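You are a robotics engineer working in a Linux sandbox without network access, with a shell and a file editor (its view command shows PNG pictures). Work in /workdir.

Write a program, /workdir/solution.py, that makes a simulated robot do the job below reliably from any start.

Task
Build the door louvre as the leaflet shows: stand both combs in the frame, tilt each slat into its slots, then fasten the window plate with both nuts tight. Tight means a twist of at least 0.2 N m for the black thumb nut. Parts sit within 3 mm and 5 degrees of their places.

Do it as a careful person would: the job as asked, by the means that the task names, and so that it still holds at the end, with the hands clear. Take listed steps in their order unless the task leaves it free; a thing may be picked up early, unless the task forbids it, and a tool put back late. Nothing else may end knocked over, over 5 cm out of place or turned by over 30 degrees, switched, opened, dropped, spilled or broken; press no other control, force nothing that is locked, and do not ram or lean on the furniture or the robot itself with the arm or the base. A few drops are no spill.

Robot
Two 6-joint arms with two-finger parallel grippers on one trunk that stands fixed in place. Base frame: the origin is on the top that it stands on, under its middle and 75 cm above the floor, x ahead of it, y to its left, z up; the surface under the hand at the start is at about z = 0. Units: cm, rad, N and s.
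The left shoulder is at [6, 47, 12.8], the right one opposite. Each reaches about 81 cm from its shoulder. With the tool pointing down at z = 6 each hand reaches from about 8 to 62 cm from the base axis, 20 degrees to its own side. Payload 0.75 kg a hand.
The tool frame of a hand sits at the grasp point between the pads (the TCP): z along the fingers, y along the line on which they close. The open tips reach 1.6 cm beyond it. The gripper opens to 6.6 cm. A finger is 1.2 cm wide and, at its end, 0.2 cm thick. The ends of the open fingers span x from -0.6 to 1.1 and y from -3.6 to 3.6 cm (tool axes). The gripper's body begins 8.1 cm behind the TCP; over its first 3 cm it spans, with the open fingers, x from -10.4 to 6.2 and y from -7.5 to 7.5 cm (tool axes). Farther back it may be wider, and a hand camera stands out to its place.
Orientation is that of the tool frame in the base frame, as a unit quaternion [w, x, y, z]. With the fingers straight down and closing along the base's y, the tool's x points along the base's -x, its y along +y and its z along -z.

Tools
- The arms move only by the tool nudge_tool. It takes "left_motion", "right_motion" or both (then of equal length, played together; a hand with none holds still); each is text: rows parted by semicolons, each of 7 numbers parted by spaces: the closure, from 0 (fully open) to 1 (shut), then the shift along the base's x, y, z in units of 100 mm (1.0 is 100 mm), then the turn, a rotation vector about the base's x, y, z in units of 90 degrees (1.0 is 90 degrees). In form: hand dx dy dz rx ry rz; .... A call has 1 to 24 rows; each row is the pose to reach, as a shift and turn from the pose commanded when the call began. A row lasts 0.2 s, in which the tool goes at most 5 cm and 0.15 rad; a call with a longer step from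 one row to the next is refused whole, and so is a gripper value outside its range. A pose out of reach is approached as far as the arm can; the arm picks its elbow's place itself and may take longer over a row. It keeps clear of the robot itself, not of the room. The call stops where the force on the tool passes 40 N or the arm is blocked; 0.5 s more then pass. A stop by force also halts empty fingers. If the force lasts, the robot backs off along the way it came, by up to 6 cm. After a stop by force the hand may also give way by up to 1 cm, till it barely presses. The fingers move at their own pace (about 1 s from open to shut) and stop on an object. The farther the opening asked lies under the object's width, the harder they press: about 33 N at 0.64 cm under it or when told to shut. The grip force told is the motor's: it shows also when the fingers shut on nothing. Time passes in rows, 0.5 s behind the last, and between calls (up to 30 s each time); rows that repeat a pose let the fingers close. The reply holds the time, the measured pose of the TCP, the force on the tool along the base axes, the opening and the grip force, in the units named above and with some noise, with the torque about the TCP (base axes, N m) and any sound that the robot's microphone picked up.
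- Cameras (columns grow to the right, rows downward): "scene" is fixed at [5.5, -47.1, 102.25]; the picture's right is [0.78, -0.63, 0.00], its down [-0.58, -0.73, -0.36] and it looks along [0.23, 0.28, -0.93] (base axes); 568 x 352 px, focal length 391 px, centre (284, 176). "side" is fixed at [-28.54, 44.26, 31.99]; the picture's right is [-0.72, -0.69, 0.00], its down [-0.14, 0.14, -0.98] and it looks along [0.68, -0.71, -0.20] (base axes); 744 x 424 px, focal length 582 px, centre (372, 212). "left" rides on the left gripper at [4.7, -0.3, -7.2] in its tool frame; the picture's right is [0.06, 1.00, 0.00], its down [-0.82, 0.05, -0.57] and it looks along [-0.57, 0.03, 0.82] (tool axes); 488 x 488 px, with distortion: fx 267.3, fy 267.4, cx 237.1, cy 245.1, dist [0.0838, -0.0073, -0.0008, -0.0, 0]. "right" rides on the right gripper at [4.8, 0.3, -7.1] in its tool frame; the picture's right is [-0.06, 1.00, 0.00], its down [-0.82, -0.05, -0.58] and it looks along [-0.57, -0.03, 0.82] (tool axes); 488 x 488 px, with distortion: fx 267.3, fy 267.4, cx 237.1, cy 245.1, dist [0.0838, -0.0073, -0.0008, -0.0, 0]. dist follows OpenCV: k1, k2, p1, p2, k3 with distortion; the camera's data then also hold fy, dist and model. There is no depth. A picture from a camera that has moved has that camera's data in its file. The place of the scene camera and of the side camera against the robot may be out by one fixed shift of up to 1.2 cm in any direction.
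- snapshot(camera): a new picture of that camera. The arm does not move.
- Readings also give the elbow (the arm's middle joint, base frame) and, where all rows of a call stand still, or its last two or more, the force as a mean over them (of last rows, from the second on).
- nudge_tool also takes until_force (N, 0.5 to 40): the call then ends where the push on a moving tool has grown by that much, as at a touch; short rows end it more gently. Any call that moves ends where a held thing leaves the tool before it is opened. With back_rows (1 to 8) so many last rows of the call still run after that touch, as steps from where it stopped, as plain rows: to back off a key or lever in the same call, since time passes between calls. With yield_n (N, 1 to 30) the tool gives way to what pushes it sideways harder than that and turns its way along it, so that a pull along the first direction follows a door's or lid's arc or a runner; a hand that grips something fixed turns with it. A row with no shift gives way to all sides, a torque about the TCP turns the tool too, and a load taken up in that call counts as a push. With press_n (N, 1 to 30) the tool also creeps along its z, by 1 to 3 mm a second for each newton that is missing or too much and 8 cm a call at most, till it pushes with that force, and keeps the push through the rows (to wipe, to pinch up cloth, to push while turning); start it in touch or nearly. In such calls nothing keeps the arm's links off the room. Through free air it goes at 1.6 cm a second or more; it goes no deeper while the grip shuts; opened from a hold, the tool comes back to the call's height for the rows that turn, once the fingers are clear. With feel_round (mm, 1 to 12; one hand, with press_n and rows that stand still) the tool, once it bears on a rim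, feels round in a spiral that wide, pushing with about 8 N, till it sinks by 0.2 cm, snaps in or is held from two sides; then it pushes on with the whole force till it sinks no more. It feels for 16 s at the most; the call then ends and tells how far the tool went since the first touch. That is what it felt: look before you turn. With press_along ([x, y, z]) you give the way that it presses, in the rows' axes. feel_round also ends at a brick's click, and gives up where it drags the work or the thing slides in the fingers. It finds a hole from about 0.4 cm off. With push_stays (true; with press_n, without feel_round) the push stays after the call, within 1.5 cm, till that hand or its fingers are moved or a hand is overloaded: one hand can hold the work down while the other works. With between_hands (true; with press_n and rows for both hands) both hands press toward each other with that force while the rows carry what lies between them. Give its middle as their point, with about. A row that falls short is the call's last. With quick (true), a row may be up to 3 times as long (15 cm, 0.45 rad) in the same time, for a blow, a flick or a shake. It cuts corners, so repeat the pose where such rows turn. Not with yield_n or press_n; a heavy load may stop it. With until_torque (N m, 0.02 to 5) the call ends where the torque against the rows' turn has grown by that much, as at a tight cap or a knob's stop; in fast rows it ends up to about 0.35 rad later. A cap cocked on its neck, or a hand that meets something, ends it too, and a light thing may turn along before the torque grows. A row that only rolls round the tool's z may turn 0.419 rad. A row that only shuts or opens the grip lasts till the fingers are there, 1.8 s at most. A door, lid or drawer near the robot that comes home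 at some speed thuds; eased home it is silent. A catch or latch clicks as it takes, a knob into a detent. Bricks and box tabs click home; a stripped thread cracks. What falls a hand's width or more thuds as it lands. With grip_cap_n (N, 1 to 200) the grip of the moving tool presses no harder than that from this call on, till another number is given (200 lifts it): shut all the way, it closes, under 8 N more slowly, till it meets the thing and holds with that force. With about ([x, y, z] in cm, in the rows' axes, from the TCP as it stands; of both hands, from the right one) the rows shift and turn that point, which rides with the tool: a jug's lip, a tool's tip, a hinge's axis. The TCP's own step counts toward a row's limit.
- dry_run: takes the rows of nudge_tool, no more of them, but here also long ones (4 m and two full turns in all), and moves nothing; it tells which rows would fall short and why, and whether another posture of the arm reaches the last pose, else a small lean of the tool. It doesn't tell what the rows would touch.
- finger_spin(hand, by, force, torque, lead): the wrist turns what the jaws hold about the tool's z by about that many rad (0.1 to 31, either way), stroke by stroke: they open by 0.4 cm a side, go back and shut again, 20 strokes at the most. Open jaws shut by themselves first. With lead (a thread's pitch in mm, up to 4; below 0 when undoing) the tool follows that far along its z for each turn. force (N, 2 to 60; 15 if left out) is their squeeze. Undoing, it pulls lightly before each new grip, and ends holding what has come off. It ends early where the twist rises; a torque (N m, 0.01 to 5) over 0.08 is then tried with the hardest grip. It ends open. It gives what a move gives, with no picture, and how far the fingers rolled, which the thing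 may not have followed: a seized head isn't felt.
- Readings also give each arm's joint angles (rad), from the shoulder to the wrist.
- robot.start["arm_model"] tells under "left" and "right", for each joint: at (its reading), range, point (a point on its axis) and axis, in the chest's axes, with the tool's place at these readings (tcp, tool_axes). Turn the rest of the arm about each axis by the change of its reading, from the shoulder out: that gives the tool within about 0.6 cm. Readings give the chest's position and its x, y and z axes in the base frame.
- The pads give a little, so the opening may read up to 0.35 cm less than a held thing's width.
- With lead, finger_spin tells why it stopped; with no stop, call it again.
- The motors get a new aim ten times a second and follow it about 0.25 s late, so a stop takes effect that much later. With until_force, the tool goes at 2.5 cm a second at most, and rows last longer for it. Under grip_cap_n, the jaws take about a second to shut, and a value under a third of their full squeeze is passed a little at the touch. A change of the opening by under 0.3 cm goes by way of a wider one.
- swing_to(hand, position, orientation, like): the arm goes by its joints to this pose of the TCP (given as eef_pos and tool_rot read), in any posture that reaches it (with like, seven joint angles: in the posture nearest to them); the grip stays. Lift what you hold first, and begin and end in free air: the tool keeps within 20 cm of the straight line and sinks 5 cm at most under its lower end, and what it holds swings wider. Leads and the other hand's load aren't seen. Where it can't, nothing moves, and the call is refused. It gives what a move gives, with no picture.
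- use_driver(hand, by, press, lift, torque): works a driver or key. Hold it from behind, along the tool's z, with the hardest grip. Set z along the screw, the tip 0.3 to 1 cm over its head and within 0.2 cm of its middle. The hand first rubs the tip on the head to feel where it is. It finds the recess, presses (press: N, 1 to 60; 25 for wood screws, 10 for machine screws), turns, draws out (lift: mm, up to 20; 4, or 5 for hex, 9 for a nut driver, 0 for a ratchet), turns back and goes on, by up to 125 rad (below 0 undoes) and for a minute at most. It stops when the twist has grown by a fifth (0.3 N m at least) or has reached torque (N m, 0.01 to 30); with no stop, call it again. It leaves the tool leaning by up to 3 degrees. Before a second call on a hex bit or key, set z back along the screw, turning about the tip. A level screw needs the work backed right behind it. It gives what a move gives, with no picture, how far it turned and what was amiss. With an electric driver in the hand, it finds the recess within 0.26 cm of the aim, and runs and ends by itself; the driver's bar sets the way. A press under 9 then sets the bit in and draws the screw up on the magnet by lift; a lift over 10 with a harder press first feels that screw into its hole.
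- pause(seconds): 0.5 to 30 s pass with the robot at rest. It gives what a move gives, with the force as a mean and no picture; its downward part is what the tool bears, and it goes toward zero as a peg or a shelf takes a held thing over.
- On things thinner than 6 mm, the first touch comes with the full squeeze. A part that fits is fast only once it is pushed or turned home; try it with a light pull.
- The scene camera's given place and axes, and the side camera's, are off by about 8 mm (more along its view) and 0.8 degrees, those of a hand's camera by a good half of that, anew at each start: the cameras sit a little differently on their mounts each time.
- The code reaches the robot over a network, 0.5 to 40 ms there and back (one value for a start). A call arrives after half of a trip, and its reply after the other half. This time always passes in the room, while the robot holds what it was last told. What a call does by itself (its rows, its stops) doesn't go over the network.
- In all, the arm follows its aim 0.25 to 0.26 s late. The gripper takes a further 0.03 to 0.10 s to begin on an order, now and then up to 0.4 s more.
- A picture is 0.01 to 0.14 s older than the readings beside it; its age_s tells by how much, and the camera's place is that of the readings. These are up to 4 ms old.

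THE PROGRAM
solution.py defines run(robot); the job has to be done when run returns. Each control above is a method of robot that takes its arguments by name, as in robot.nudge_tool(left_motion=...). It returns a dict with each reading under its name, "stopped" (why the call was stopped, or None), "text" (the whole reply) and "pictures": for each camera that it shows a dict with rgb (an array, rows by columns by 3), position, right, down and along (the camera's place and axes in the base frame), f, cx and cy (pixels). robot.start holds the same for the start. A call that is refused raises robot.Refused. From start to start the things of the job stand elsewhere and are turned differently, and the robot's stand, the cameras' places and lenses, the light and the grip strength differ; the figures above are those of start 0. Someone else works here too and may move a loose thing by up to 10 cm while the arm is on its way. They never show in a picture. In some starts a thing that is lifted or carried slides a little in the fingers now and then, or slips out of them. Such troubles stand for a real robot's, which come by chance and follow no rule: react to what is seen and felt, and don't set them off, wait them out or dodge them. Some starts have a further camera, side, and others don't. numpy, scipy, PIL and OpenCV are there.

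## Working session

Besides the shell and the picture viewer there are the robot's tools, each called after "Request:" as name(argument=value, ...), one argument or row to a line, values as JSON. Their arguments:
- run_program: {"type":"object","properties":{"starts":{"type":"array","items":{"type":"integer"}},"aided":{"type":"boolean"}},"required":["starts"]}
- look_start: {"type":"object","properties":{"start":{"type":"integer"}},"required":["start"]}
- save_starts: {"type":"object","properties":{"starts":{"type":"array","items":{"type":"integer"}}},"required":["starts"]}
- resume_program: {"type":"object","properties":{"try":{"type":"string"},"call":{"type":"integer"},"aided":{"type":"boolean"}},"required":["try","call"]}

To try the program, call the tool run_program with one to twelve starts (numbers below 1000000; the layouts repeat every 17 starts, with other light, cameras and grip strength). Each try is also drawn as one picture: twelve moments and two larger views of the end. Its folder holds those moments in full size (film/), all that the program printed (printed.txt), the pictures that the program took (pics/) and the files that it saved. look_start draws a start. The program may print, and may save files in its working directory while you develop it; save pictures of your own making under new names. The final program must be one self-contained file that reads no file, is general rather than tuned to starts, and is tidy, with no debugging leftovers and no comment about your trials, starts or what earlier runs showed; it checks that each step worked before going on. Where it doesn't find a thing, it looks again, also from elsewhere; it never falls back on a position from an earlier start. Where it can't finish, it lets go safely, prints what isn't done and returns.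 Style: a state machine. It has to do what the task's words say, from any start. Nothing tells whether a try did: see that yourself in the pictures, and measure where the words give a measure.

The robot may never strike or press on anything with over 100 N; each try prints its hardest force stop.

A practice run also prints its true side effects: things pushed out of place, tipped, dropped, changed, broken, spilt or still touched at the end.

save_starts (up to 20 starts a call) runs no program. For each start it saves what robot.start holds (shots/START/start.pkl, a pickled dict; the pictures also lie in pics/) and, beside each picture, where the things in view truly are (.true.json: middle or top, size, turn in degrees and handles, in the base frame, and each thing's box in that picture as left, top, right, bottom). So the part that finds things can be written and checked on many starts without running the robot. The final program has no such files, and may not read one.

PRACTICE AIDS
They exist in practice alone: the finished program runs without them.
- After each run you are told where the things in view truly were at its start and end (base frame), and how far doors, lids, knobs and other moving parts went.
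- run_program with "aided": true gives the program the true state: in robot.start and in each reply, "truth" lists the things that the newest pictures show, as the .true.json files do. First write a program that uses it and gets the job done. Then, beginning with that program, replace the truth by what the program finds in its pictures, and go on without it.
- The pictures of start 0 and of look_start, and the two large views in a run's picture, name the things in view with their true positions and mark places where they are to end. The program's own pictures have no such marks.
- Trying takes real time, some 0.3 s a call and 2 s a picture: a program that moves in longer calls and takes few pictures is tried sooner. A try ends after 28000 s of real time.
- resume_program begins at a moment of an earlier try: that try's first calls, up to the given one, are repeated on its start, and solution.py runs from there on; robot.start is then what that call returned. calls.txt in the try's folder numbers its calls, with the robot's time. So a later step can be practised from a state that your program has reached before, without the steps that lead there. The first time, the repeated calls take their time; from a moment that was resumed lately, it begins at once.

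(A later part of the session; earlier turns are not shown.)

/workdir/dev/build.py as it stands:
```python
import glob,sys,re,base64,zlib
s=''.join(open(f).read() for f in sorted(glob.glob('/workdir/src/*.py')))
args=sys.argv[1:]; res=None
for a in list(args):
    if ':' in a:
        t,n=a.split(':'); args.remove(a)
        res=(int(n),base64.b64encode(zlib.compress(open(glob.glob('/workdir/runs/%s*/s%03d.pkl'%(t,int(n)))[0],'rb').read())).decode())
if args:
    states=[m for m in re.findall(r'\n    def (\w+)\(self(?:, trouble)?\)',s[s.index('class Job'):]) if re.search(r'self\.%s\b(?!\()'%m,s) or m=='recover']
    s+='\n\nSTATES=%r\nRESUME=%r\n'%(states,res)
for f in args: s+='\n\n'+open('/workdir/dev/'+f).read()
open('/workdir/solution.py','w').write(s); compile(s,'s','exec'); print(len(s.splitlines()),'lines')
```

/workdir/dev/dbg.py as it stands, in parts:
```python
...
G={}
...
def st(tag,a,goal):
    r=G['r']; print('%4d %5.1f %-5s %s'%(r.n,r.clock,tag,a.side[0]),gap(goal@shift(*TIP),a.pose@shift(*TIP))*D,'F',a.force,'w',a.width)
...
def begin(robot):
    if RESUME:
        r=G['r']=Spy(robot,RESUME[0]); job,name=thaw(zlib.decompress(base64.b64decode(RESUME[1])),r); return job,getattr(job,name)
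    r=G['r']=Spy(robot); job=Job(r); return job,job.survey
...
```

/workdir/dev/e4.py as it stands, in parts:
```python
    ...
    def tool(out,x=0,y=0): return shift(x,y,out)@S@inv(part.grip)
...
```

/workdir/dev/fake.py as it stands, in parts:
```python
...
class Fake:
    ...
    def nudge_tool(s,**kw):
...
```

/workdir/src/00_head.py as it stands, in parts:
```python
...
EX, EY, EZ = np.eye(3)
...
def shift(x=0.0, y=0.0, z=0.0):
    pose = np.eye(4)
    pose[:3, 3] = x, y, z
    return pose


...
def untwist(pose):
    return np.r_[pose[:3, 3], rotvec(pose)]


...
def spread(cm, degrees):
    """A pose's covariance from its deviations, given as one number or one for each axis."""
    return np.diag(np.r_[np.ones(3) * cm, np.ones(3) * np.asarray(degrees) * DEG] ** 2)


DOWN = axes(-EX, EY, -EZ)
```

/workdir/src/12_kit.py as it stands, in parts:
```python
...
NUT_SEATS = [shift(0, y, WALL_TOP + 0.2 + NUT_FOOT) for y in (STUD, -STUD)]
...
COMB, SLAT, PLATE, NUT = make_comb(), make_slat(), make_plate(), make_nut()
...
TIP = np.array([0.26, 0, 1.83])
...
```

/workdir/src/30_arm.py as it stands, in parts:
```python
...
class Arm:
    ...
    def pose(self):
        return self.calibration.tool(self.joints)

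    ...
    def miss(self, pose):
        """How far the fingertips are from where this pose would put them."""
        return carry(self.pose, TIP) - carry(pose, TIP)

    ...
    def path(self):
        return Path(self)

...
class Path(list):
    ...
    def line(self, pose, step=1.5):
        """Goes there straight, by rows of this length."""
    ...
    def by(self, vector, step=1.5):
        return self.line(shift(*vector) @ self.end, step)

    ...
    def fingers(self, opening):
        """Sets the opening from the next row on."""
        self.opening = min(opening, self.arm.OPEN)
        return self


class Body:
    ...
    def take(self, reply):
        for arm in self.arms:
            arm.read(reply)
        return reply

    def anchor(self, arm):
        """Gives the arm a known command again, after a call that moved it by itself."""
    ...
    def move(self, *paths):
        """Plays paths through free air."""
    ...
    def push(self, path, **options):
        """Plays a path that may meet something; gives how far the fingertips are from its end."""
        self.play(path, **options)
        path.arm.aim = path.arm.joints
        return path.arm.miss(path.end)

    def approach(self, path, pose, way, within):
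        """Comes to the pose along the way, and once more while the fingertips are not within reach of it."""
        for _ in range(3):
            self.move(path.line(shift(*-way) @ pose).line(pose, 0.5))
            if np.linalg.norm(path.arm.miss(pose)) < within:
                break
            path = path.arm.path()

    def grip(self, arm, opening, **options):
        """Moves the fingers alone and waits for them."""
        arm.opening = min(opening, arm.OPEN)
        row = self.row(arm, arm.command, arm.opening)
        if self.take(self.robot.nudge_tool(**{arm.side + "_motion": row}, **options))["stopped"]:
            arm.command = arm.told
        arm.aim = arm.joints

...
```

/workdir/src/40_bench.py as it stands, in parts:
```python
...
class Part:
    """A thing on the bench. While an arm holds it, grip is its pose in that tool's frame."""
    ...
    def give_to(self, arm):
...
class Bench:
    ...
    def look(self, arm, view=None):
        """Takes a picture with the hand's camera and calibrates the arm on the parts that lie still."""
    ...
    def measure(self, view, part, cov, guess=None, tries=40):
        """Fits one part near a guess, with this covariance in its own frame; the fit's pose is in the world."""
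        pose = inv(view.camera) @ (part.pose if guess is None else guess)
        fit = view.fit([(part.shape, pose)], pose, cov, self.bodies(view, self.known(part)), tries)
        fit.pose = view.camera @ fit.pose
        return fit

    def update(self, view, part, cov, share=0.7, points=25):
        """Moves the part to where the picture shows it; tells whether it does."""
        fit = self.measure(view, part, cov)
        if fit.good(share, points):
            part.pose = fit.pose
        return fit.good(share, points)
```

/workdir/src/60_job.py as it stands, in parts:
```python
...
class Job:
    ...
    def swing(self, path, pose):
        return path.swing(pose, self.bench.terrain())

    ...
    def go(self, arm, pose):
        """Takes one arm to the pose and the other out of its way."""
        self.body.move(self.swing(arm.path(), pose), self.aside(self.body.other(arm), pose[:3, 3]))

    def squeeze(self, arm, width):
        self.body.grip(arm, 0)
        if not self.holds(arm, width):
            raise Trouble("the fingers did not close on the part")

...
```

```bash
cd /workdir; cat dev/e3.py dev/e4.py dev/fake.py dev/lib.py dev/mont.py; cat overview.txt | head -50; ls v | head -100
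```

```text
def truth(name):
    r=G['r']; r.snapshot(camera='scene'); T=[t for t in r.truth if name in t['name']]
    for t in T: print('   truth',t['name'],t['centre'],t['yaw'],t['tilt'])
    return T
def plate_and_nuts(job):
    r=G['r']; body,bench,L,R=job.body,job.bench,job.left,job.right
    K=bench.board.pose@shift(-36.2,24.5,0); F=bench.frame.pose
    P=job.part=bench.parts[2]; G0=shift(0,5.1,0)@edge_grip(0,.5)
    job.go(R,P.pose@G0@shift(z=-8)); bench.update(bench.look(R),P,spread((.3,.3,.03),(.3,.3,2)))
    T=P.pose@G0; body.approach(R.path().fingers(3.6).line(T@shift(z=-2.5)),T,-EZ,.2); job.squeeze(R,2.2); P.give_to(R)
    body.move(R.path().by(2*EZ,1).by(5*EZ,2)); bench.update(bench.look(R),P,spread((.05,.1,.2),(1.5,2,1)))
    S=F@PLATE_SEAT; tool=lambda z,x=0,y=0: shift(x,y,z)@S@inv(P.grip)
    body.move(job.swing(R.path(),tool(4)).line(tool(2.3)),job.swing(L.path(),F@shift(-4,19,13)@rz(-70)@rx(0)@DOWN))
    print('margins',R.margin(R.pose),L.margin(L.pose))
    def sense():
        bench.update(bench.look(R),P,spread((.02,.1,.15),(1,1.5,.5)))
        f=bench.measure(bench.look(L),P,spread(.15,1)); print('    L sees rel seat',untwist(inv(S)@f.pose)*D,'model',untwist(inv(S)@P.pose)*D)
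    sense()
    for trial in range(7):
        body.approach(R.path(),tool(1.55),-EZ,.15)
        if trial<4 or trial==6:
            p=R.path().line(tool(1.1),.25)
            for k in range(22): a=k*np.pi/4; rad=.04+.012*k; p.to(tool(1.1-.005*k,rad*np.cos(a),rad*np.sin(a)))
            body.push(p)
            body.push(R.path().line(tool(.6),.25))
        else:
            body.push(R.path().line(tool(1.3),.25))
            body.take(r.nudge_tool(right_motion='1 0 0 0 0 0 0;1 0 0 0 0 0 0',press_n=4,feel_round=4)); st('felt',R,tool(1.3)); body.anchor(R); st('anch',R,tool(1.3))
        bench.update(bench.look(R),P,spread((.02,.1,.15),(1,2,.5)))
        f=bench.measure(bench.look(L),P,spread(.2,1.5)); print('    L sees rel seat',untwist(inv(S)@f.pose)*D,'model',untwist(inv(S)@P.pose)*D); truth('plate')
        if trial<6: body.push(R.path().line(tool(2.3),.5)); sense()
    P.give_to(None); body.grip(R,3.2); P.pose=S; body.push(R.path().by(3*EZ,1).fingers(6.6).by(4*EZ,2)); T=truth('window')
    bench.measure(bench.look(R),P,spread(.2,1.5)); open('s%03d.pkl'%r.n,'wb').write(freeze((job,'choose'),r)); print('saved',r.n)
def run(robot):
    job,state=begin(robot); r=G['r']
    if abs(robot.start['left_eef_pos'][0]-34.59)<.02:
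        job.steps=job.steps[:11]+[(None,None)]*3
        try:
            while state and len(job.steps)>3:
                state=state()
                if state==job.done: print('   truth',[(t['centre'],t['yaw'],t['tilt']) for t in r.truth if np.linalg.norm(np.array(t['centre'])[:2]-(inv(job.bench.board.pose)@job.seat)[:2,3]-[36.2,-24.5])<1.1 and 'frame' not in t['name']])
        except Trouble as e: print('TROUBLE',e)
    else:
        job.survey(); plate_and_nuts(job)
    print('END',r.n,r.clock,time.time()-r.t0)
def run(robot):
    job,state=begin(robot); r=G['r']; body,bench,L,R=job.body,job.bench,job.left,job.right; part=job.part; S=job.seat; F=bench.frame.pose
    def tool(out,x=0,y=0): return shift(x,y,out)@S@inv(part.grip)
    body.move(job.swing(R.path(),tool(8.4)).line(tool(5.7)),job.swing(L.path(),F@shift(-3,21,7)@rz(-45)@ry(-25)@DOWN))
    bench.look(R); G['quiet']=1
    def see(up=False):
        v=bench.picture('left'); v.camera=L.camera
        for hand in body.arms: block_fingers(v,inv(hand.pose)@v.camera,hand.width)
        f=bench.measure(v,part,spread((.2,.3,.1),(.5,.5,3))); print('    L sees %.2f'%f.share,untwist(inv(S)@f.pose)*D,'model',untwist(inv(S)@part.pose)*D)
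        if up: part.pose=f.pose; job.level_in_pinch()
    bench.look(L); see(True)
    for cap,x,y in ((200,0,.25),(200,.2,-.25),(200,-.2,.15),(8,0,.25),(8,.2,-.25),(8,-.2,.15),(8,.35,0)):
        print('offset',cap,x,y)
        body.move(R.path().line(tool(4.7,x,y),.5))
        body.push(R.path().line(tool(3.3,x,y),.3),grip_cap_n=cap); see()
        body.push(R.path().line(tool(-.2,x,y),.5),until_force=28); see()
        body.push(R.path().line(tool(5.7),1),grip_cap_n=200); see(True)
from lib import *
class Fake:
    """perfect kinematics, logs clearances"""
    Refused=RuntimeError
    def __init__(s,n=0):
        s.start=pickle.load(open('/workdir/shots/%d/start.pkl'%n,'rb')); s.r={k:v for k,v in s.start.items() if k!='pictures'}; s.t=0; s.n=0; s.cmd={}; s.log=True
    def put(s,side,P):
        s.cmd[side]=P; x,y,z,w=Rotation.from_matrix(P[:3,:3]).as_quat(); s.r[side+'_eef_pos']=P[:3,3]; s.r[side+'_tool_rot']=[w,x,y,z]
    def swing_to(s,hand,position,orientation,like):
        w,x,y,z=orientation; s.put(hand,shift(*position)@turn(Rotation.from_quat([x,y,z,w]).as_rotvec())); return s.r
    def nudge_tool(s,**kw):
        s.n+=1; job=s.job; rows={a:np.array([r.split() for r in kw[a.side+'_motion'].split(';')],float) for a in job.body.arms if a.side+'_motion' in kw}
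        n=len(next(iter(rows.values()))); s.t+=.2*n+.5; c0=dict(s.cmd); T=job.bench.terrain(*([job.part] if job.part else []),spare=0.0); lo={a.side[0]:9 for a in rows}; mg=dict(lo); ap=99
        for i in range(n):
            for a,r in rows.items():
                P=moved(c0[a.side],r[i,1:]*np.repeat([10,np.pi/2],3)); s.put(a.side,P); w=6.6*(1-r[i,0])
                if w<.01: w=s.width(a)
                s.r[a.side+'_gripper_width']=w; a.width=w
                lo[a.side[0]]=min(lo[a.side[0]],T.clearance(carry(P,a.points()))); mg[a.side[0]]=min(mg[a.side[0]],a.linkage.margin(a.linkage.backward(P)))
            ap=min(ap,cdist(*[carry(s.cmd[a.side],a.points()) for a in job.body.arms]).min())
        if s.log: print('  %3d %5.1f rows %2d'%(s.n,s.t,n),' '.join('%s %s clr %.1f mg %.2f'%(a.side[0],np.round(s.cmd[a.side][:3,3]),lo[a.side[0]],mg[a.side[0]]) for a in rows),'apart %.1f'%ap)
        return s.r
    def width(s,a): return s.want-.1
    def __getattr__(s,k):
        return lambda **kw: s.r
def make(n=0,board=shift(36.2,-24.5,0)):
    import lib
    r=Fake(n); job=r.job=Job(r)
    class V: calibrated=True
    Bench.look=lambda s,a,v=None:V(); Bench.picture=lambda s,c:V(); Bench.learn_mount=lambda s,a,v:True
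    def meas(s,v,part,cov,guess=None,tries=0):
        f=Fit(part.pose if guess is None else guess,1); f.share=1; f.matched[:]=500; return f
    Bench.measure=meas; Job.survey.__globals__['find_board']=lambda v:board
    Friction.lead=lambda s,l,w:np.zeros(6)
    sq=Job.squeeze
    def squeeze(s,a,w,*k): r.want=w; return sq(s,a,w,*k)
    Job.squeeze=squeeze
    return r,job
if __name__=='__main__':
    r,job=make(); job.steps=job.steps[:int(sys.argv[1])]; st=job.survey; t=time.time()
    while st:
        r.log=len(job.steps) in eval(sys.argv[2])
        if r.log or st==job.pick: print(st.__name__,len(job.steps),'%.0f'%r.t,'cpu %.0f'%(time.time()-t))
        st=st()
import glob,pickle,time,sys,os
for _f in sorted(glob.glob('/workdir/src/*.py')):
    exec(compile(open(_f).read(),_f,'exec'))
np.set_printoptions(linewidth=200,suppress=True,precision=2)
from mont import mont
def load(f):
    d=pickle.load(open(f,'rb')); return View(d['pictures'][d['cam']])
def draw(v,bodies,screens=(),sc=2,flip=True,text=None,im=None):
    if im is None:
        im=cv2.resize(np.clip(v.rgb[:,:,::-1],0,255).astype(np.uint8),None,fx=sc,fy=sc,interpolation=cv2.INTER_CUBIC)
        cs,_=cv2.findContours(cv2.resize(v.blocked,None,fx=sc,fy=sc,interpolation=cv2.INTER_NEAREST),cv2.RETR_LIST,cv2.CHAIN_APPROX_NONE)
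        cv2.drawContours(im,cs,-1,(200,0,200),1)
    rows=v.outline(bodies,screens) if bodies else []
    if len(rows):
        px,n,_=v.linearise(rows,np.eye(4)); off=v.edge_offsets(px,n,2)
        for p,o,r in zip(px,off,rows):
            c=(0,255,0) if abs(o)<.5+r[6] else (0,0,255)
            cv2.circle(im,tuple(np.round(((p+.5)*sc-.5)*8).astype(int)),8,c,-1,cv2.LINE_AA,3)
    if flip: im=np.ascontiguousarray(im[::-1,::-1])
    if text: cv2.putText(im,text,(5,18),0,.55,(0,255,255),1)
    return im
import sys,pickle,glob,cv2,numpy as np
def mont(ims,out,cols=3):
    h=max(i.shape[0] for i in ims); w=max(i.shape[1] for i in ims)
    ims=[cv2.copyMakeBorder(i,0,h-i.shape[0],0,w-i.shape[1],0) for i in ims]
    while len(ims)%cols: ims.append(ims[0]*0)
    cv2.imwrite(out,np.vstack([np.hstack(ims[i:i+cols]) for i in range(0,len(ims),cols)]))
if __name__=='__main__':
    out=sys.argv[1]; sc=float(sys.argv[2]); cols=int(sys.argv[3]); ims=[]
    for f in sys.argv[4:]:
        if f.endswith('pkl'):
            d=pickle.load(open(f,'rb')); c=d['cam']; im=d['pictures'][c]['rgb'][:,:,::-1]
        else: im=cv2.imread(f); c='right' if ('right' in f or 'left' in f) else ''
        if c in('left','right'): im=im[::-1,::-1]
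        im=cv2.resize(np.ascontiguousarray(im),None,fx=sc,fy=sc,interpolation=cv2.INTER_CUBIC)
        cv2.putText(im,f.split('/')[-1][:-4],(5,18),0,.55,(0,0,255),1)
        ims.append(im)
    mont(ims,out,cols)
==  0 ['scene', 'right', 'left', 'side'] [34.59, 6.75, 23.31] [34.05, -24.24, 26.45] [-0.0, 0.0, 12.8] [6.0, 47.0, 0.0] [6.0, -47.0, 0.0]
    scene (352, 568, 3) [  5.5  -47.1  102.25] 390.9 None None
    right (488, 488, 3) [ 29.44 -23.89  33.57] 267.3 [ 0.0838 -0.0073 -0.0008 -0.      0.    ] radial
    left (488, 488, 3) [29.96  6.37 30.44] 267.3 [ 0.0838 -0.0073 -0.0008 -0.      0.    ] radial
    side (424, 744, 3) [-28.54  44.26  31.99] 582.5 None None
       comb plate [25.0, -24.5, 2.9] [23.1, 4.4, 0.3] -90.0 0 [2.7, 3.0]
       comb plate [36.2, -59.0, 2.9] [23.1, 4.4, 0.3] 0.0 0 [2.7, 3.0]
       louvre slat [43.6, -6.5, 2.8] [3.6, 10.7, 0.2] -90.0 0 [2.7, 2.9]
       louvre slat [29.8, -6.5, 2.8] [3.6, 10.7, 0.2] -90.0 0 [2.7, 2.9]
       louvre slat [43.6, -0.3, 2.8] [3.6, 10.7, 0.2] -90.0 0 [2.7, 2.9]
       louvre slat [29.8, -0.3, 2.8] [3.6, 10.7, 0.2] -90.0 0 [2.7, 2.9]
       louvre slat [43.6, 5.9, 2.8] [3.6, 10.7, 0.2] -90.0 0 [2.7, 2.9]
       louvre slat [29.8, 5.9, 2.8] [3.6, 10.7, 0.2] -90.0 0 [2.7, 2.9]
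       louvre slat [43.6, 12.1, 2.8] [3.6, 10.7, 0.2] -90.0 0 [2.7, 2.9]
       louvre slat [29.8, 12.1, 2.8] [3.6, 10.7, 0.2] -90.0 0 [2.7, 2.9]
       louvre slat [31.2, -24.5, 2.8] [3.6, 10.7, 0.2] 0.0 0 [2.7, 2.9]
       small window plate [36.2, -47.3, 2.8] [26.2, 12.4, 0.2] 0.0 0 [2.7, 2.9]
       black thumb nut [17.2, -10.4, 0.8] [2.6, 2.6, 1.5] 161.0 0 [0.0, 1.5]
       black thumb nut [18.9, -15.1, 0.8] [2.6, 2.6, 1.5] -77.0 0 [0.0, 1.5]
       louvre frame [42.4, -24.5, 4.3] [26.2, 14.0, 6.1] -90.0 0 [1.2, 7.3]
       green kitting board [36.2, -24.5, 1.4] [80.0, 29.0, 2.7] -90.0 0 [0.0, 2.7]
==  1 ['scene', 'right', 'left', 'side'] [35.1, 4.15, 23.36] [33.13, -25.41, 23.57] [0.01, 0.01, 12.81] [6.0, 47.0, 0.0] [6.0, -47.0, 0.0]
    scene (352, 568, 3) [ 19.07 -23.15 107.86] 434.2 None None
    right (488, 488, 3) [ 28.54 -25.12  30.75] 267.3 [ 0.0838 -0.0073 -0.0008 -0.      0.    ] radial
    left (488, 488, 3) [30.43  3.77 30.45] 267.3 [ 0.0838 -0.0073 -0.0008 -0.      0.    ] radial
    side (424, 744, 3) [-18.92  48.07  44.32] 575.3 None None
       comb plate [25.0, -24.5, 2.9] [23.1, 4.4, 0.3] -90.0 0 [2.7, 3.0]
       comb plate [36.2, -59.0, 2.9] [23.1, 4.4, 0.3] 0.0 0 [2.7, 3.0]
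       louvre slat [43.6, -6.5, 2.8] [3.6, 10.7, 0.2] -90.0 0 [2.7, 2.9]
       louvre slat [29.8, -6.5, 2.8] [3.6, 10.7, 0.2] -90.0 0 [2.7, 2.9]
       louvre slat [43.6, -0.3, 2.8] [3.6, 10.7, 0.2] -90.0 0 [2.7, 2.9]
       louvre slat [29.8, -0.3, 2.8] [3.6, 10.7, 0.2] -90.0 0 [2.7, 2.9]
       louvre slat [43.6, 5.9, 2.8] [3.6, 10.7, 0.2] -90.0 0 [2.7, 2.9]
       louvre slat [29.8, 5.9, 2.8] [3.6, 10.7, 0.2] -90.0 0 [2.7, 2.9]
       louvre slat [43.6, 12.1, 2.8] [3.6, 10.7, 0.2] -90.0 0 [2.7, 2.9]
       louvre slat [29.8, 12.1, 2.8] [3.6, 10.7, 0.2] -90.0 0 [2.7, 2.9]
       louvre slat [31.2, -24.5, 2.8] [3.6, 10.7, 0.2] 0.0 0 [2.7, 2.9]
       small window plate [36.2, -47.3, 2.8] [26.2, 12.4, 0.2] 0.0 0 [2.7, 2.9]
       black thumb nut [20.4, -0.9, 1.0] [2.6, 2.6, 1.5] 56.0 22 [-0.4, 2.3]
       black thumb nut [15.3, -24.5, 0.8] [2.6, 2.6, 1.5] -23.0 0 [0.0, 1.5]
       louvre frame [42.4, -24.5, 4.3] [26.2, 14.0, 6.1] -90.0 0 [1.2, 7.3]
       green kitting board [36.2, -24.5, 1.4] [80.0, 29.0, 2.7] -90.0 0 [0.0, 2.7]
==  2 ['scene', 'right', 'left', 'side'] [39.53, 47.12, 23.11] [35.93, -34.96, 23.66] [0.01, 0.01, 12.81] [6.0, 47.0, 0.0] [6.0, -47.0, 0.0]
    scene (352, 568, 3) [  5.98  13.5  118.21] 465.9 None None
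    right (488, 488, 3) [ 31.34 -34.64  30.79] 267.3 [ 0.0838 -0.0073 -0.0008 -0.      0.    ] radial
    left (488, 488, 3) [34.91 46.84 30.22] 267.3 [ 0.0838 -0.0073 -0.0008 -0.      0.    ] radial
    side (424, 744, 3) [   3.05 -100.99   54.56] 582.5 None None
       comb plate [25.0, -24.5, 2.9] [23.1, 4.4, 0.3] -90.0 0 [2.7, 3.0]
       comb plate [36.2, -59.0, 2.9] [23.1, 4.4, 0.3] 0.0 0 [2.7, 3.0]
       louvre slat [43.6, -6.5, 2.8] [3.6, 10.7, 0.2] -90.0 0 [2.7, 2.9]
a.png
b.png
```

View /workdir/start0/pics/000_scene.png

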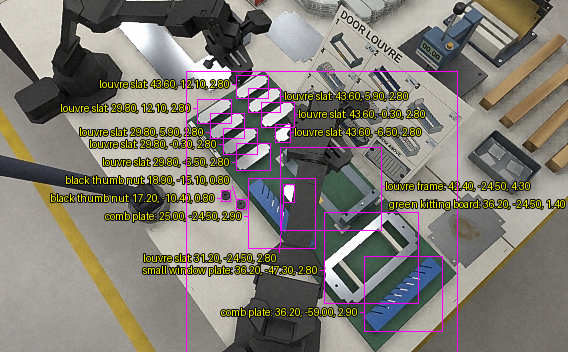

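```bash
cd /workdir; ls runs/008_start3 runs/008_start3/pics | tr '\n' ' '; echo; ls runs/007_start1 | tr '\n' ' '; cd dev; python3 mont.py ../v/a.png 0.8 4 ../shots/{1,8,13,12,3,5,6,10}/pics/000_right.png
```

```text
runs/008_start3: calls.txt d013.jpg d019.jpg d021.jpg d022.jpg d028.jpg d029.jpg d032.jpg d033.jpg d037.jpg d038.jpg d041.jpg d042.jpg d046.jpg d047.jpg d050.jpg d051.jpg d055.jpg d056.jpg d059.jpg d060.jpg d066.jpg d067.jpg d070.jpg d071.jpg d078.jpg d079.jpg d082.jpg d083.jpg d088.jpg d089.jpg d094.jpg film film.png pics printed.txt s094.pkl solution.py v000l.pkl v001r.pkl v004l.pkl v005r.pkl v007l.pkl v008r.pkl v010l.pkl v011r.pkl v013r.pkl v019r.pkl v021r.pkl v022l.pkl v028r.pkl v029l.pkl v032r.pkl v033l.pkl v037r.pkl v038l.pkl v041r.pkl v042l.pkl v046r.pkl v047l.pkl v050r.pkl v051l.pkl v055r.pkl v056l.pkl v059r.pkl v060l.pkl v066r.pkl v067l.pkl v070r.pkl v071l.pkl v078r.pkl v079l.pkl v082r.pkl v083l.pkl v088r.pkl v089l.pkl v094r.pkl  runs/008_start3/pics: 000_left.json 000_left.png 000_right.json 000_right.png 000_scene.json 000_scene.png 000_side.json 000_side.png 005_left.json 005_left.png 006_right.json 006_right.png 009_left.json 009_left.png 010_right.json 010_right.png 012_left.json 012_left.png 013_right.json 013_right.png 016_right.json 016_right.png 023_right.json 023_right.png 026_right.json 026_right.png 027_left.json 027_left.png 034_right.json 034_right.png 035_left.json 035_left.png 036_scene.json 036_scene.png 038_right.json 038_right.png 039_left.json 039_left.png 044_right.json 044_right.png 045_left.json 045_left.png 046_scene.json 046_scene.png 048_right.json 048_right.png 049_left.json 049_left.png 054_right.json 054_right.png 055_left.json 055_left.png 056_scene.json 056_scene.png 058_right.json 058_right.png 059_left.json 059_left.png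 064_right.json 064_right.png 065_left.json 065_left.png 066_scene.json 066_scene.png 068_right.json 068_right.png 069_left.json 069_left.png 077_right.json 077_right.png 078_left.json 078_left.png 079_scene.json 079_scene.png 081_right.json 081_right.png 082_left.json 082_left.png 091_right.json 091_right.png 092_left.json 092_left.png 093_scene.json 093_scene.png 095_right.json 095_right.png 096_left.json 096_left.png 102_right.json 102_right.png 103_left.json 103_left.png 104_scene.json 104_scene.png 107_scene.json 107_scene.png 108_right.json 108_right.png 
calls.txt film film.png pics printed.txt rec.pkl solution.py 
```

View /workdir/v/a.png

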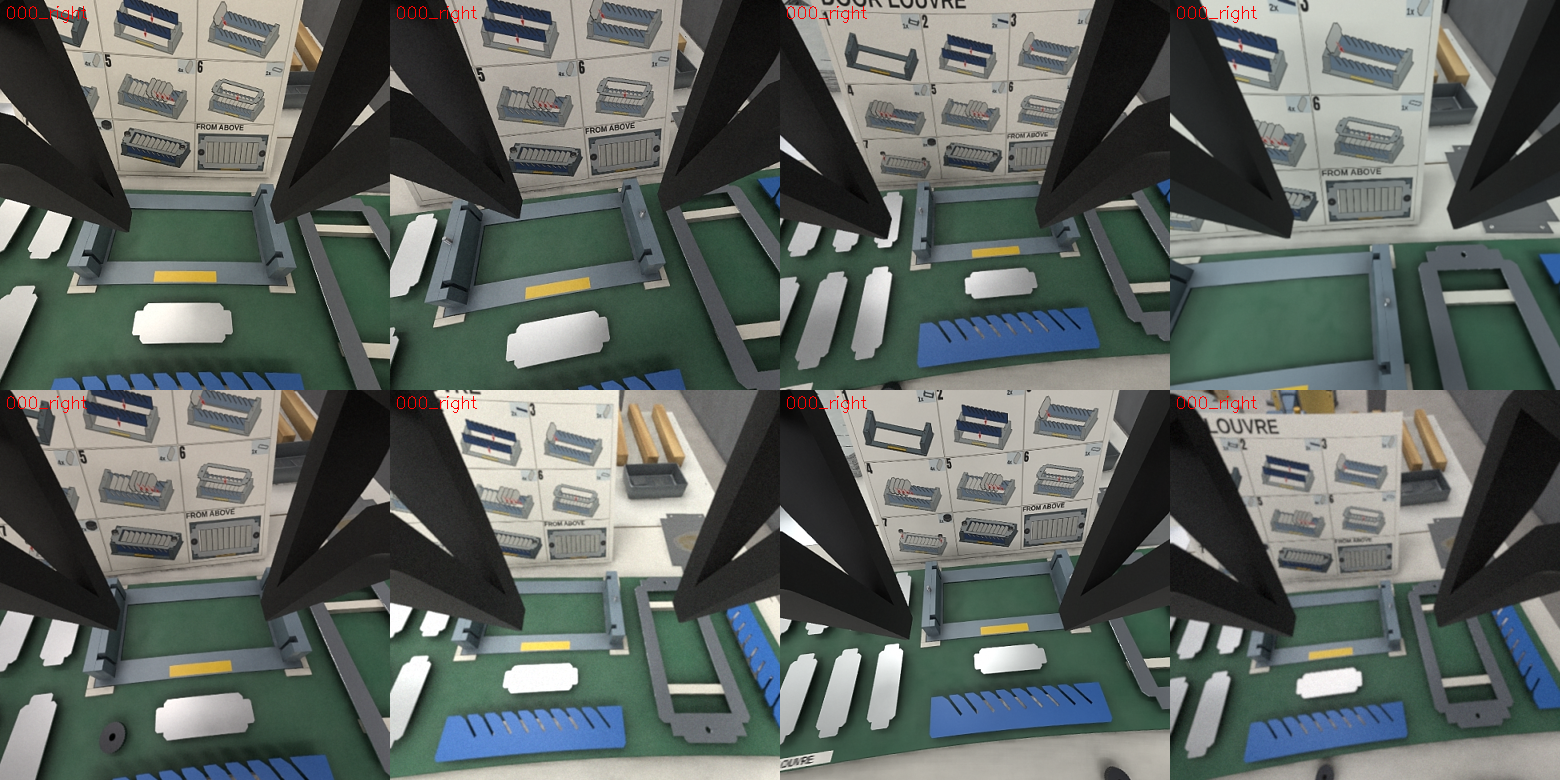

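```bash
cd /workdir/dev; cat > e5.py <<'E'
def truth(name):
    r=G['r']; r.snapshot(camera='scene'); T=[t for t in r.truth if name in t['name']]
    for t in T: print('   truth',t['name'],t['centre'],t['yaw'],t['tilt'],{k:v for k,v in t.items() if k not in('name','centre','yaw','tilt','box','size')})
    return T
def run(robot):
    job,state=begin(robot); r=G['r']; body,bench,L,R=job.body,job.bench,job.left,job.right
    K=bench.board.pose@shift(-36.2,24.5,0); F=bench.frame.pose
    for (x,y,z),seat,mode in zip(((16.8,-16.3,1.0),(30.3,-14.7,2.2)),NUT_SEATS,(0,1)):
        N=Part(NUT,K@shift(x,y,z)); bench.parts.append(N); G0=shift(z=-.65+TIP[2])@DOWN
        R.opening=6.6; job.go(R,N.pose@shift(z=4)@G0)
        f=bench.measure(bench.look(R),N,spread((.4,.4,.03),(.3,.3,.01))); N.pose=shift(*f.pose[:3,3])
        T=N.pose@G0; body.approach(R.path().fingers(4.0).line(T@shift(z=-2)),T,-EZ,.15); job.squeeze(R,2.58); N.give_to(R)
        body.move(R.path().by(2*EZ,1).by(4*EZ,2)); bench.update(bench.look(R),N,spread((.15,.05,.05),(1,2,.01))); print('grip',untwist(N.grip)*D)
        S=F@seat; tool=lambda z,x=0,y=0: shift(x,y,z)@S@G0@shift(-N.grip[0,3],0,0)
        body.move(job.swing(R.path(),tool(4)).line(tool(2.3)))
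        bench.update(bench.look(R),N,spread((.15,.05,.05),(1,2,.01))); print('grip',untwist(N.grip)*D)
        body.approach(R.path(),tool(1.45),-EZ,.12); truth('nut')
        if mode==0:
            body.push(R.path().line(tool(.6),.2)); truth('nut')
        else:
            body.push(R.path().line(tool(1.15),.2))
            body.take(r.nudge_tool(right_motion='1 0 0 0 0 0 0;1 0 0 0 0 0 0',press_n=4,feel_round=3)); st('felt',R,tool(0)); truth('nut')
        for k in range(5):
            rep=body.take(r.finger_spin(hand='right',by=20,lead=1.0,torque=.3)); st('spin',R,tool(0)); print(R.joints); truth('nut')
            if k==0: print(rep['text'],{k:v for k,v in rep.items() if k not in('text','truth') and not k.startswith(('left_','right_'))})
            if 'twist' in rep['text'] and 'no stop' not in rep['text'] and R.miss(tool(0))[2]<.3: break
        R.command,R.aim,R.opening=R.told,R.joints,R.width
        body.push(R.path().by(3*EZ,1).fingers(6.6).by(3*EZ,2)); body.anchor(R); N.give_to(None); N.pose=S
        bench.measure(bench.look(R),N,spread((.1,.1,.4),(1,1,.01)))
    print('END',r.n,r.clock,time.time()-r.t0)
E
python3 build.py dbg.py e5.py 008_start3:94
```

```text
1461 lines
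```

Request:
resume_program(
  try="008_start3",
  call=94,
  aided=true,
)

```text
start 3: the program ran to its end; ended at 624 s after 49 calls; force stops 0; side effects: none; picture: runs/011_start3/film.png
truly, at the start (base frame, cm): comb plate middle [25.0, -24.5, 2.9], turned -90.0 degrees; comb plate middle [36.2, -59.0, 2.9], turned 0.0 degrees; louvre slat middle [43.6, -6.5, 2.8], turned -90.0 degrees; louvre slat middle [29.8, -6.5, 2.8], turned -90.0 degrees; louvre slat middle [43.6, -0.3, 2.8], turned -90.0 degrees; louvre slat middle [29.8, -0.3, 2.8], turned -90.0 degrees; louvre slat middle [43.6, 5.9, 2.8], turned -90.0 degrees; louvre slat middle [29.8, 5.9, 2.8], turned -90.0 degrees; louvre slat middle [43.6, 12.1, 2.8], turned -90.0 degrees; louvre slat middle [29.8, 12.1, 2.8], turned -90.0 degrees; louvre slat middle [31.2, -24.5, 2.8], turned 0.0 degrees; small window plate middle [36.2, -47.3, 2.8], turned 0.0 degrees; black thumb nut middle [16.8, -16.3, 0.8], turned -49.0 degrees; black thumb nut middle [30.3, -14.7, 2.0], turned 68.0 degrees; louvre frame middle [42.4, -24.5, 4.3], turned -90.0 degrees; green kitting board middle [36.2, -24.5, 1.4], turned -90.0 degrees
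truly, at the end (base frame, cm): comb plate middle [25.0, -24.5, 2.9], turned -90.0 degrees; comb plate middle [36.2, -59.0, 2.9], turned 0.0 degrees; louvre slat middle [43.6, -6.5, 2.8], turned -90.0 degrees; louvre slat middle [29.8, -6.5, 2.8], turned -90.0 degrees; louvre slat middle [43.6, -0.3, 2.8], turned -90.0 degrees; louvre slat middle [29.8, -0.3, 2.8], turned -90.0 degrees; louvre slat middle [43.6, 5.9, 2.8], turned -90.0 degrees; louvre slat middle [29.8, 5.9, 2.8], turned -90.0 degrees; louvre slat middle [43.6, 12.1, 2.8], turned -90.0 degrees; louvre slat middle [29.8, 12.1, 2.8], turned -90.0 degrees; louvre slat middle [31.2, -24.5, 2.8], turned 0.0 degrees; small window plate middle [42.4, -24.6, 6.1], turned 90.0 degrees; black thumb nut middle [42.3, -12.8, 6.9], turned -71.0 degrees; black thumb nut middle [42.3, -36.4, 6.9], turned 35.0 degrees; louvre frame middle [42.3, -24.6, 4.3], turned -90.0 degrees; green kitting board middle [36.2, -24.5, 1.4], turned -90.0 degrees
.3, -36.4, 7.6] 72.0 1 {'foot_top_z': [6.8, 8.3]}
  SAYS 135 finger_spin fingers rolled: 12.968 | strokes: 7 | stopped= None
 135 505.6 spin  r [ -0.19   0.05   0.52  -0.37   0.66 -22.32] F [-1.5 -0.6 -0.5] w 3.89
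[ 0.29  0.16  1.84 -0.    1.15  0.65]
   truth black thumb nut [42.3, -12.8, 6.9] -71.0 0 {'foot_top_z': [6.2, 7.7]}
   truth black thumb nut [42.3, -36.4, 7.3] 14.0 0 {'foot_top_z': [6.6, 8.1]}
clock: 505.6
left_eef_pos: [27.26, 19.98, 17.9]
left_tool_rot: [0.006, 0.009, 1.0, 0.015]
left_force: [0.6, 0.6, 0.4]
left_mean force: [0.1, -0.07, 0.17]
left_ft_torque: [-0.02, -0.02, -0.01]
left_gripper_width: 6.6
left_grasp_force: 0.0
left_joint angles: [0.92, -0.026, 0.0, 1.766, -0.026, 1.419, 0.906]
left_elbow: [9.09, 42.89, 42.89]
right_eef_pos: [42.24, -36.37, 8.81]
right_tool_rot: [-0.005, 0.18, 0.984, -0.004]
right_force: [-1.5, -0.6, -0.5]
right_mean force: [-1.26, -0.61, -0.38]
right_ft_torque: [0.03, 0.0, 0.01]
right_gripper_width: 3.89
right_grasp_force: 0.1
right_joint angles: [0.288, 0.166, 0.0, 1.84, -0.003, 1.15, 0.649]
right_elbow: [16.38, -43.91, 41.4]
chest position: [-0.01, -0.0, 12.78]
chest axes: [[1.0, 0.0, 0.0], [0.0, 1.0, 0.0], [0.0, 0.0, 1.0]]
fingers rolled: 12.968
strokes: 7 {'stopped': None, 'clock': 505.6, 'chest position': [-0.01, -0.0, 12.78], 'chest axes': [[1.0, 0.0, 0.0], [0.0, 1.0, 0.0], [0.0, 0.0, 1.0]], 'fingers rolled': 12.968, 'strokes': 7, 'pictures': {}}
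  SAYS 137 finger_spin fingers rolled: 17.628 | strokes: 7 | stopped= None
 137 568.0 spin  r [   0.32    0.02    0.38   -1.3    -0.15 -129.49] F [-0.3 -0.3 -0.4] w 3.98
[ 0.28  0.17  1.84 -0.01  1.15  2.52]
   truth black thumb nut [42.3, -12.8, 6.9] -71.0 0 {'foot_top_z': [6.2, 7.7]}
   truth black thumb nut [42.3, -36.4, 7.1] 96.0 0 {'foot_top_z': [6.3, 7.8]}
  SAYS 139 finger_spin fingers rolled: 7.662 | strokes: 5 | stopped: the twist at the wrist rose to the torque asked for | stopped= the twist at the wrist rose to the torque asked for
 139 621.4 spin  r [  0.21  -0.1   -0.44  -0.71   0.52 -12.37] F [ 0.5 -0.2 -0.2] w 5.84
[ 0.29  0.19  1.84 -0.01  1.12  0.48]
   truth black thumb nut [42.3, -12.8, 6.9] -71.0 0 {'foot_top_z': [6.2, 7.7]}
   truth black thumb nut [42.3, -36.4, 6.9] 35.0 0 {'foot_top_z': [6.2, 7.7]}
 141 623.0 push  r [ 0.47  0.15  0.79  0.35 -1.4   0.02] F [ 0.7  0.  -1.5] w 6.55
 143       look  r 0.90 265 [-0.05 -0.04 -0.03 -0.03 -0.09  0.03]
           meas    0.91 59 [-0.04 -0.07 -0.17  0.12  0.35  0.  ]
END 143 623.7 750.8869421482086
```

```bash
cd /workdir; grep -v "^left_\|^right_\|^chest\|look" runs/011_start3/printed.txt | cut -c1-220 | head -80
```

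```text
  95 142.1 move  r [ 0.14  0.17  0.43  0.62 -0.31 -0.1 ] F [1.7 2.2 0. ] w 6.55
  95 142.1 move  l [-0.04  0.4  -0.03 -0.1   0.19  0.38] F [ 1.4 -1.3  0.6] w 6.6
           meas    0.88 57 [ 0.03  0.03 -0.01 -0.01 -0.01  0.  ]
  97 143.9 move  r [-0.07 -0.04 -0.04 -0.04  0.31 -0.01] F [-0.4  0.5  1.1] w 3.96
  98 145.1 grip  r [-0.01 -0.02 -0.05  0.   -0.23 -0.12] F [0.  1.3 4.6] w 2.44
  99 146.4 move  r [-0.07  0.15 -0.14  0.12  0.12 -0.11] F [ 0.2 -0.9 -2.1] w 2.44
           meas    0.81 34 [-0.02 -0.03 -0.01 -0.01  0.17  0.  ]
grip [  -0.05    0.03    1.09   -0.2  -179.92    0.03]
 101 149.2 move  r [ 0.04  0.11 -0.15 -0.03 -0.12 -0.32] F [-1.3 -0.1  0.9] w 2.44
           meas    0.69 29 [-0.02 -0.01 -0.03 -0.12  0.57  0.  ]
grip [  -0.05    0.03    1.09   -0.2  -179.92    0.03]
 103 150.5 move  r [-0.07  0.01  0.18 -0.14  0.1   0.36] F [0.1 0.1 1.6] w 2.44
 104 151.7 move  r [-0.05 -0.01 -0.19 -0.14 -0.13 -0.21] F [0.2 0.4 0.9] w 2.44
 105 152.8 move  r [-0.06  0.12 -0.05  0.32  0.11  0.02] F [0.1 0.5 0.6] w 2.44
   truth black thumb nut [42.4, -12.6, 8.4] -47.0 0 {'foot_top_z': [7.6, 9.2]}
   truth black thumb nut [30.3, -14.7, 2.0] 68.0 0 {'foot_top_z': [1.2, 2.7]}
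 107 154.4 push  r [ 0.06 -0.05  0.33 -0.02 -0.01  0.13] F [-0.3  1.   3.4] w 2.44
   truth black thumb nut [42.5, -12.8, 7.9] -47.0 0 {'foot_top_z': [7.2, 8.7]}
   truth black thumb nut [30.3, -14.7, 2.0] 68.0 0 {'foot_top_z': [1.2, 2.7]}
  SAYS 109 finger_spin fingers rolled: 11.345 | strokes: 5 | stopped= None
 109 219.6 spin  r [   0.32    0.13    0.85   -1.02   -0.43 -108.58] F [ 1.4  1.9 -0.6] w 6.6
[ 0.76  0.55  1.22 -0.01  1.38  2.63]
   truth black thumb nut [42.4, -12.7, 7.4] 28.0 0 {'foot_top_z': [6.6, 8.1]}
   truth black thumb nut [30.3, -14.7, 2.0] 68.0 0 {'foot_top_z': [1.2, 2.7]}
clock: 219.6
fingers rolled: 11.345
strokes: 5 {'stopped': None, 'clock': 219.6, 'chest position': [-0.01, -0.0, 12.78], 'chest axes': [[1.0, 0.0, 0.0], [0.0, 1.0, 0.0], [0.0, 0.0, 1.0]], 'fingers rolled': 11.345, 'strokes': 5, 'pictures': {}}
  SAYS 111 finger_spin fingers rolled: 12.566 | strokes: 5 | stopped= None
 111 282.8 spin  r [  -0.05    0.59   -0.38   -1.55    0.39 -123.79] F [-0.4 -0.5  0.4] w 6.6
[0.76 0.57 1.24 0.01 1.35 2.89]
   truth black thumb nut [42.3, -12.7, 7.2] 41.0 0 {'foot_top_z': [6.4, 7.9]}
   truth black thumb nut [30.3, -14.7, 2.0] 68.0 0 {'foot_top_z': [1.2, 2.7]}
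  SAYS 113 finger_spin fingers rolled: 12.392 | strokes: 5 | stopped= None
 113 355.3 spin  r [   0.41    0.29   -0.21   -0.83    0.12 -122.26] F [1.4 0.7 0.7] w 6.55
[0.76 0.57 1.24 0.   1.35 2.86]
   truth black thumb nut [42.3, -12.7, 7.0] 51.0 0 {'foot_top_z': [6.2, 7.7]}
   truth black thumb nut [30.3, -14.7, 2.0] 68.0 0 {'foot_top_z': [1.2, 2.7]}
  SAYS 115 finger_spin fingers rolled: 5.585 | strokes: 5 | stopped: the twist at the wrist rose to the torque asked for | stopped= the twist at the wrist rose to the torque asked for
 115 410.2 spin  r [   0.61    0.81   -0.16   -1.09    0.66 -116.24] F [0.2 1.  0.2] w 5.93
[0.76 0.59 1.2  0.01 1.37 2.76]
   truth black thumb nut [42.3, -12.7, 6.9] -70.0 0 {'foot_top_z': [6.2, 7.7]}
   truth black thumb nut [30.3, -14.7, 2.0] 68.0 0 {'foot_top_z': [1.2, 2.7]}
 117 411.8 push  r [ 0.16  0.23  0.89  0.89 -0.93  0.41] F [ 0.6  0.6 -1.6] w 6.6
           meas    0.89 59 [-0.07 -0.05 -0.04  0.18 -0.05  0.  ]
 120 416.7 move  r [ 0.23 -0.08 -0.02 -0.02 -0.17 -0.1 ] F [ 2.2  2.1 -0.6] w 6.6
 120 416.7 move  l [ 0.04  0.02  0.01 -0.1   0.08  0.14] F [-1.2  0.1 -0.3] w 6.6
           meas    0.89 58 [ 0.02  0.01 -0.    0.   -0.   -0.  ]
 122 418.6 move  r [ 0.01 -0.    0.12 -0.26  0.06  0.23] F [0.1 0.9 1.7] w 4.0
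 123 419.5 grip  r [ 0.    0.   -0.01 -0.   -0.   -0.  ] F [1.  0.1 4.1] w 2.46
 124 420.9 move  r [-0.07 -0.12 -0.1  -0.35  0.23 -0.1 ] F [ 0.4 -0.6 -1.1] w 2.46
           meas    0.71 30 [-0.    0.01 -0.01  0.02  0.52 -0.  ]
grip [   0.02    0.01    1.29    0.36 -179.55    0.43]
 126 423.5 move  r [-0.15 -0.16 -0.1   0.34 -0.04  0.14] F [0.8 0.7 0.7] w 2.46
           meas    0.71 30 [-0.01 -0.01 -0.01 -0.01  0.58 -0.  ]
grip [   0.03    0.01    1.31    0.36 -178.97    0.42]
 128 424.8 move  r [ 0.07  0.16 -0.01  0.12 -0.04  0.25] F [ 0.6 -0.1  1.2] w 2.46
 129 426.0 move  r [ 0.17  0.01  0.06  0.24 -0.38  0.02] F [1. 1. 0.] w 2.46
 130 427.1 move  r [-0.12  0.07  0.    0.12  0.07  0.25] F [1.4 0.1 0.8] w 2.46
   truth black thumb nut [42.3, -12.7, 6.9] -70.0 0 {'foot_top_z': [6.2, 7.7]}
   truth black thumb nut [42.3, -36.2, 8.3] 69.0 0 {'foot_top_z': [7.5, 9.0]}
 132 428.1 push  r [-0.03  0.04  0.04 -0.11 -0.05 -0.09] F [-0.2  0.  -0.2] w 2.46
  SAYS 133 nudge_tool the right tool went since the first touch: [-0.18, -0.03, -0.04] | stopped= None
 133 445.7 felt  r [-0.14 -0.06  0.67  0.14 -0.84 -1.36] F [2.6 0.7 5. ] w 2.44
   truth black thumb nut [42.3, -12.8, 6.9] -71.0 0 {'foot_top_z': [6.2, 7.7]}
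   truth black thumb nut [42.3, -36.4, 7.6] 72.0 1 {'foot_top_z': [6.8, 8.3]}
  SAYS 135 finger_spin fingers rolled: 12.968 | strokes: 7 | stopped= None
 135 505.6 spin  r [ -0.19   0.05   0.52  -0.37   0.66 -22.32] F [-1.5 -0.6 -0.5] w 3.89
[ 0.29  0.16  1.84 -0.    1.15  0.65]
   truth black thumb nut [42.3, -12.8, 6.9] -71.0 0 {'foot_top_z': [6.2, 7.7]}
   truth black thumb nut [42.3, -36.4, 7.3] 14.0 0 {'foot_top_z': [6.6, 8.1]}
clock: 505.6
fingers rolled: 12.968
strokes: 7 {'stopped': None, 'clock': 505.6, 'chest position': [-0.01, -0.0, 12.78], 'chest axes': [[1.0, 0.0, 0.0], [0.0, 1.0, 0.0], [0.0, 0.0, 1.0]], 'fingers rolled': 12.968, 'strokes': 7, 'pictures': {}}
  SAYS 137 finger_spin fingers rolled: 17.628 | strokes: 7 | stopped= None
 137 568.0 spin  r [   0.32    0.02    0.38   -1.3    -0.15 -129.49] F [-0.3 -0.3 -0.4] w 3.98
[ 0.28  0.17  1.84 -0.01  1.15  2.52]
   truth black thumb nut [42.3, -12.8, 6.9] -71.0 0 {'foot_top_z': [6.2, 7.7]}
   truth black thumb nut [42.3, -36.4, 7.1] 96.0 0 {'foot_top_z': [6.3, 7.8]}
  SAYS 139 finger_spin fingers rolled: 7.662 | strokes: 5 | stopped: the twist at the wrist rose to the torque asked for | stopped= the twist at the wrist rose to the torque asked for
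 139 621.4 spin  r [  0.21  -0.1   -0.44  -0.71   0.52 -12.37] F [ 0.5 -0.2 -0.2] w 5.84
```

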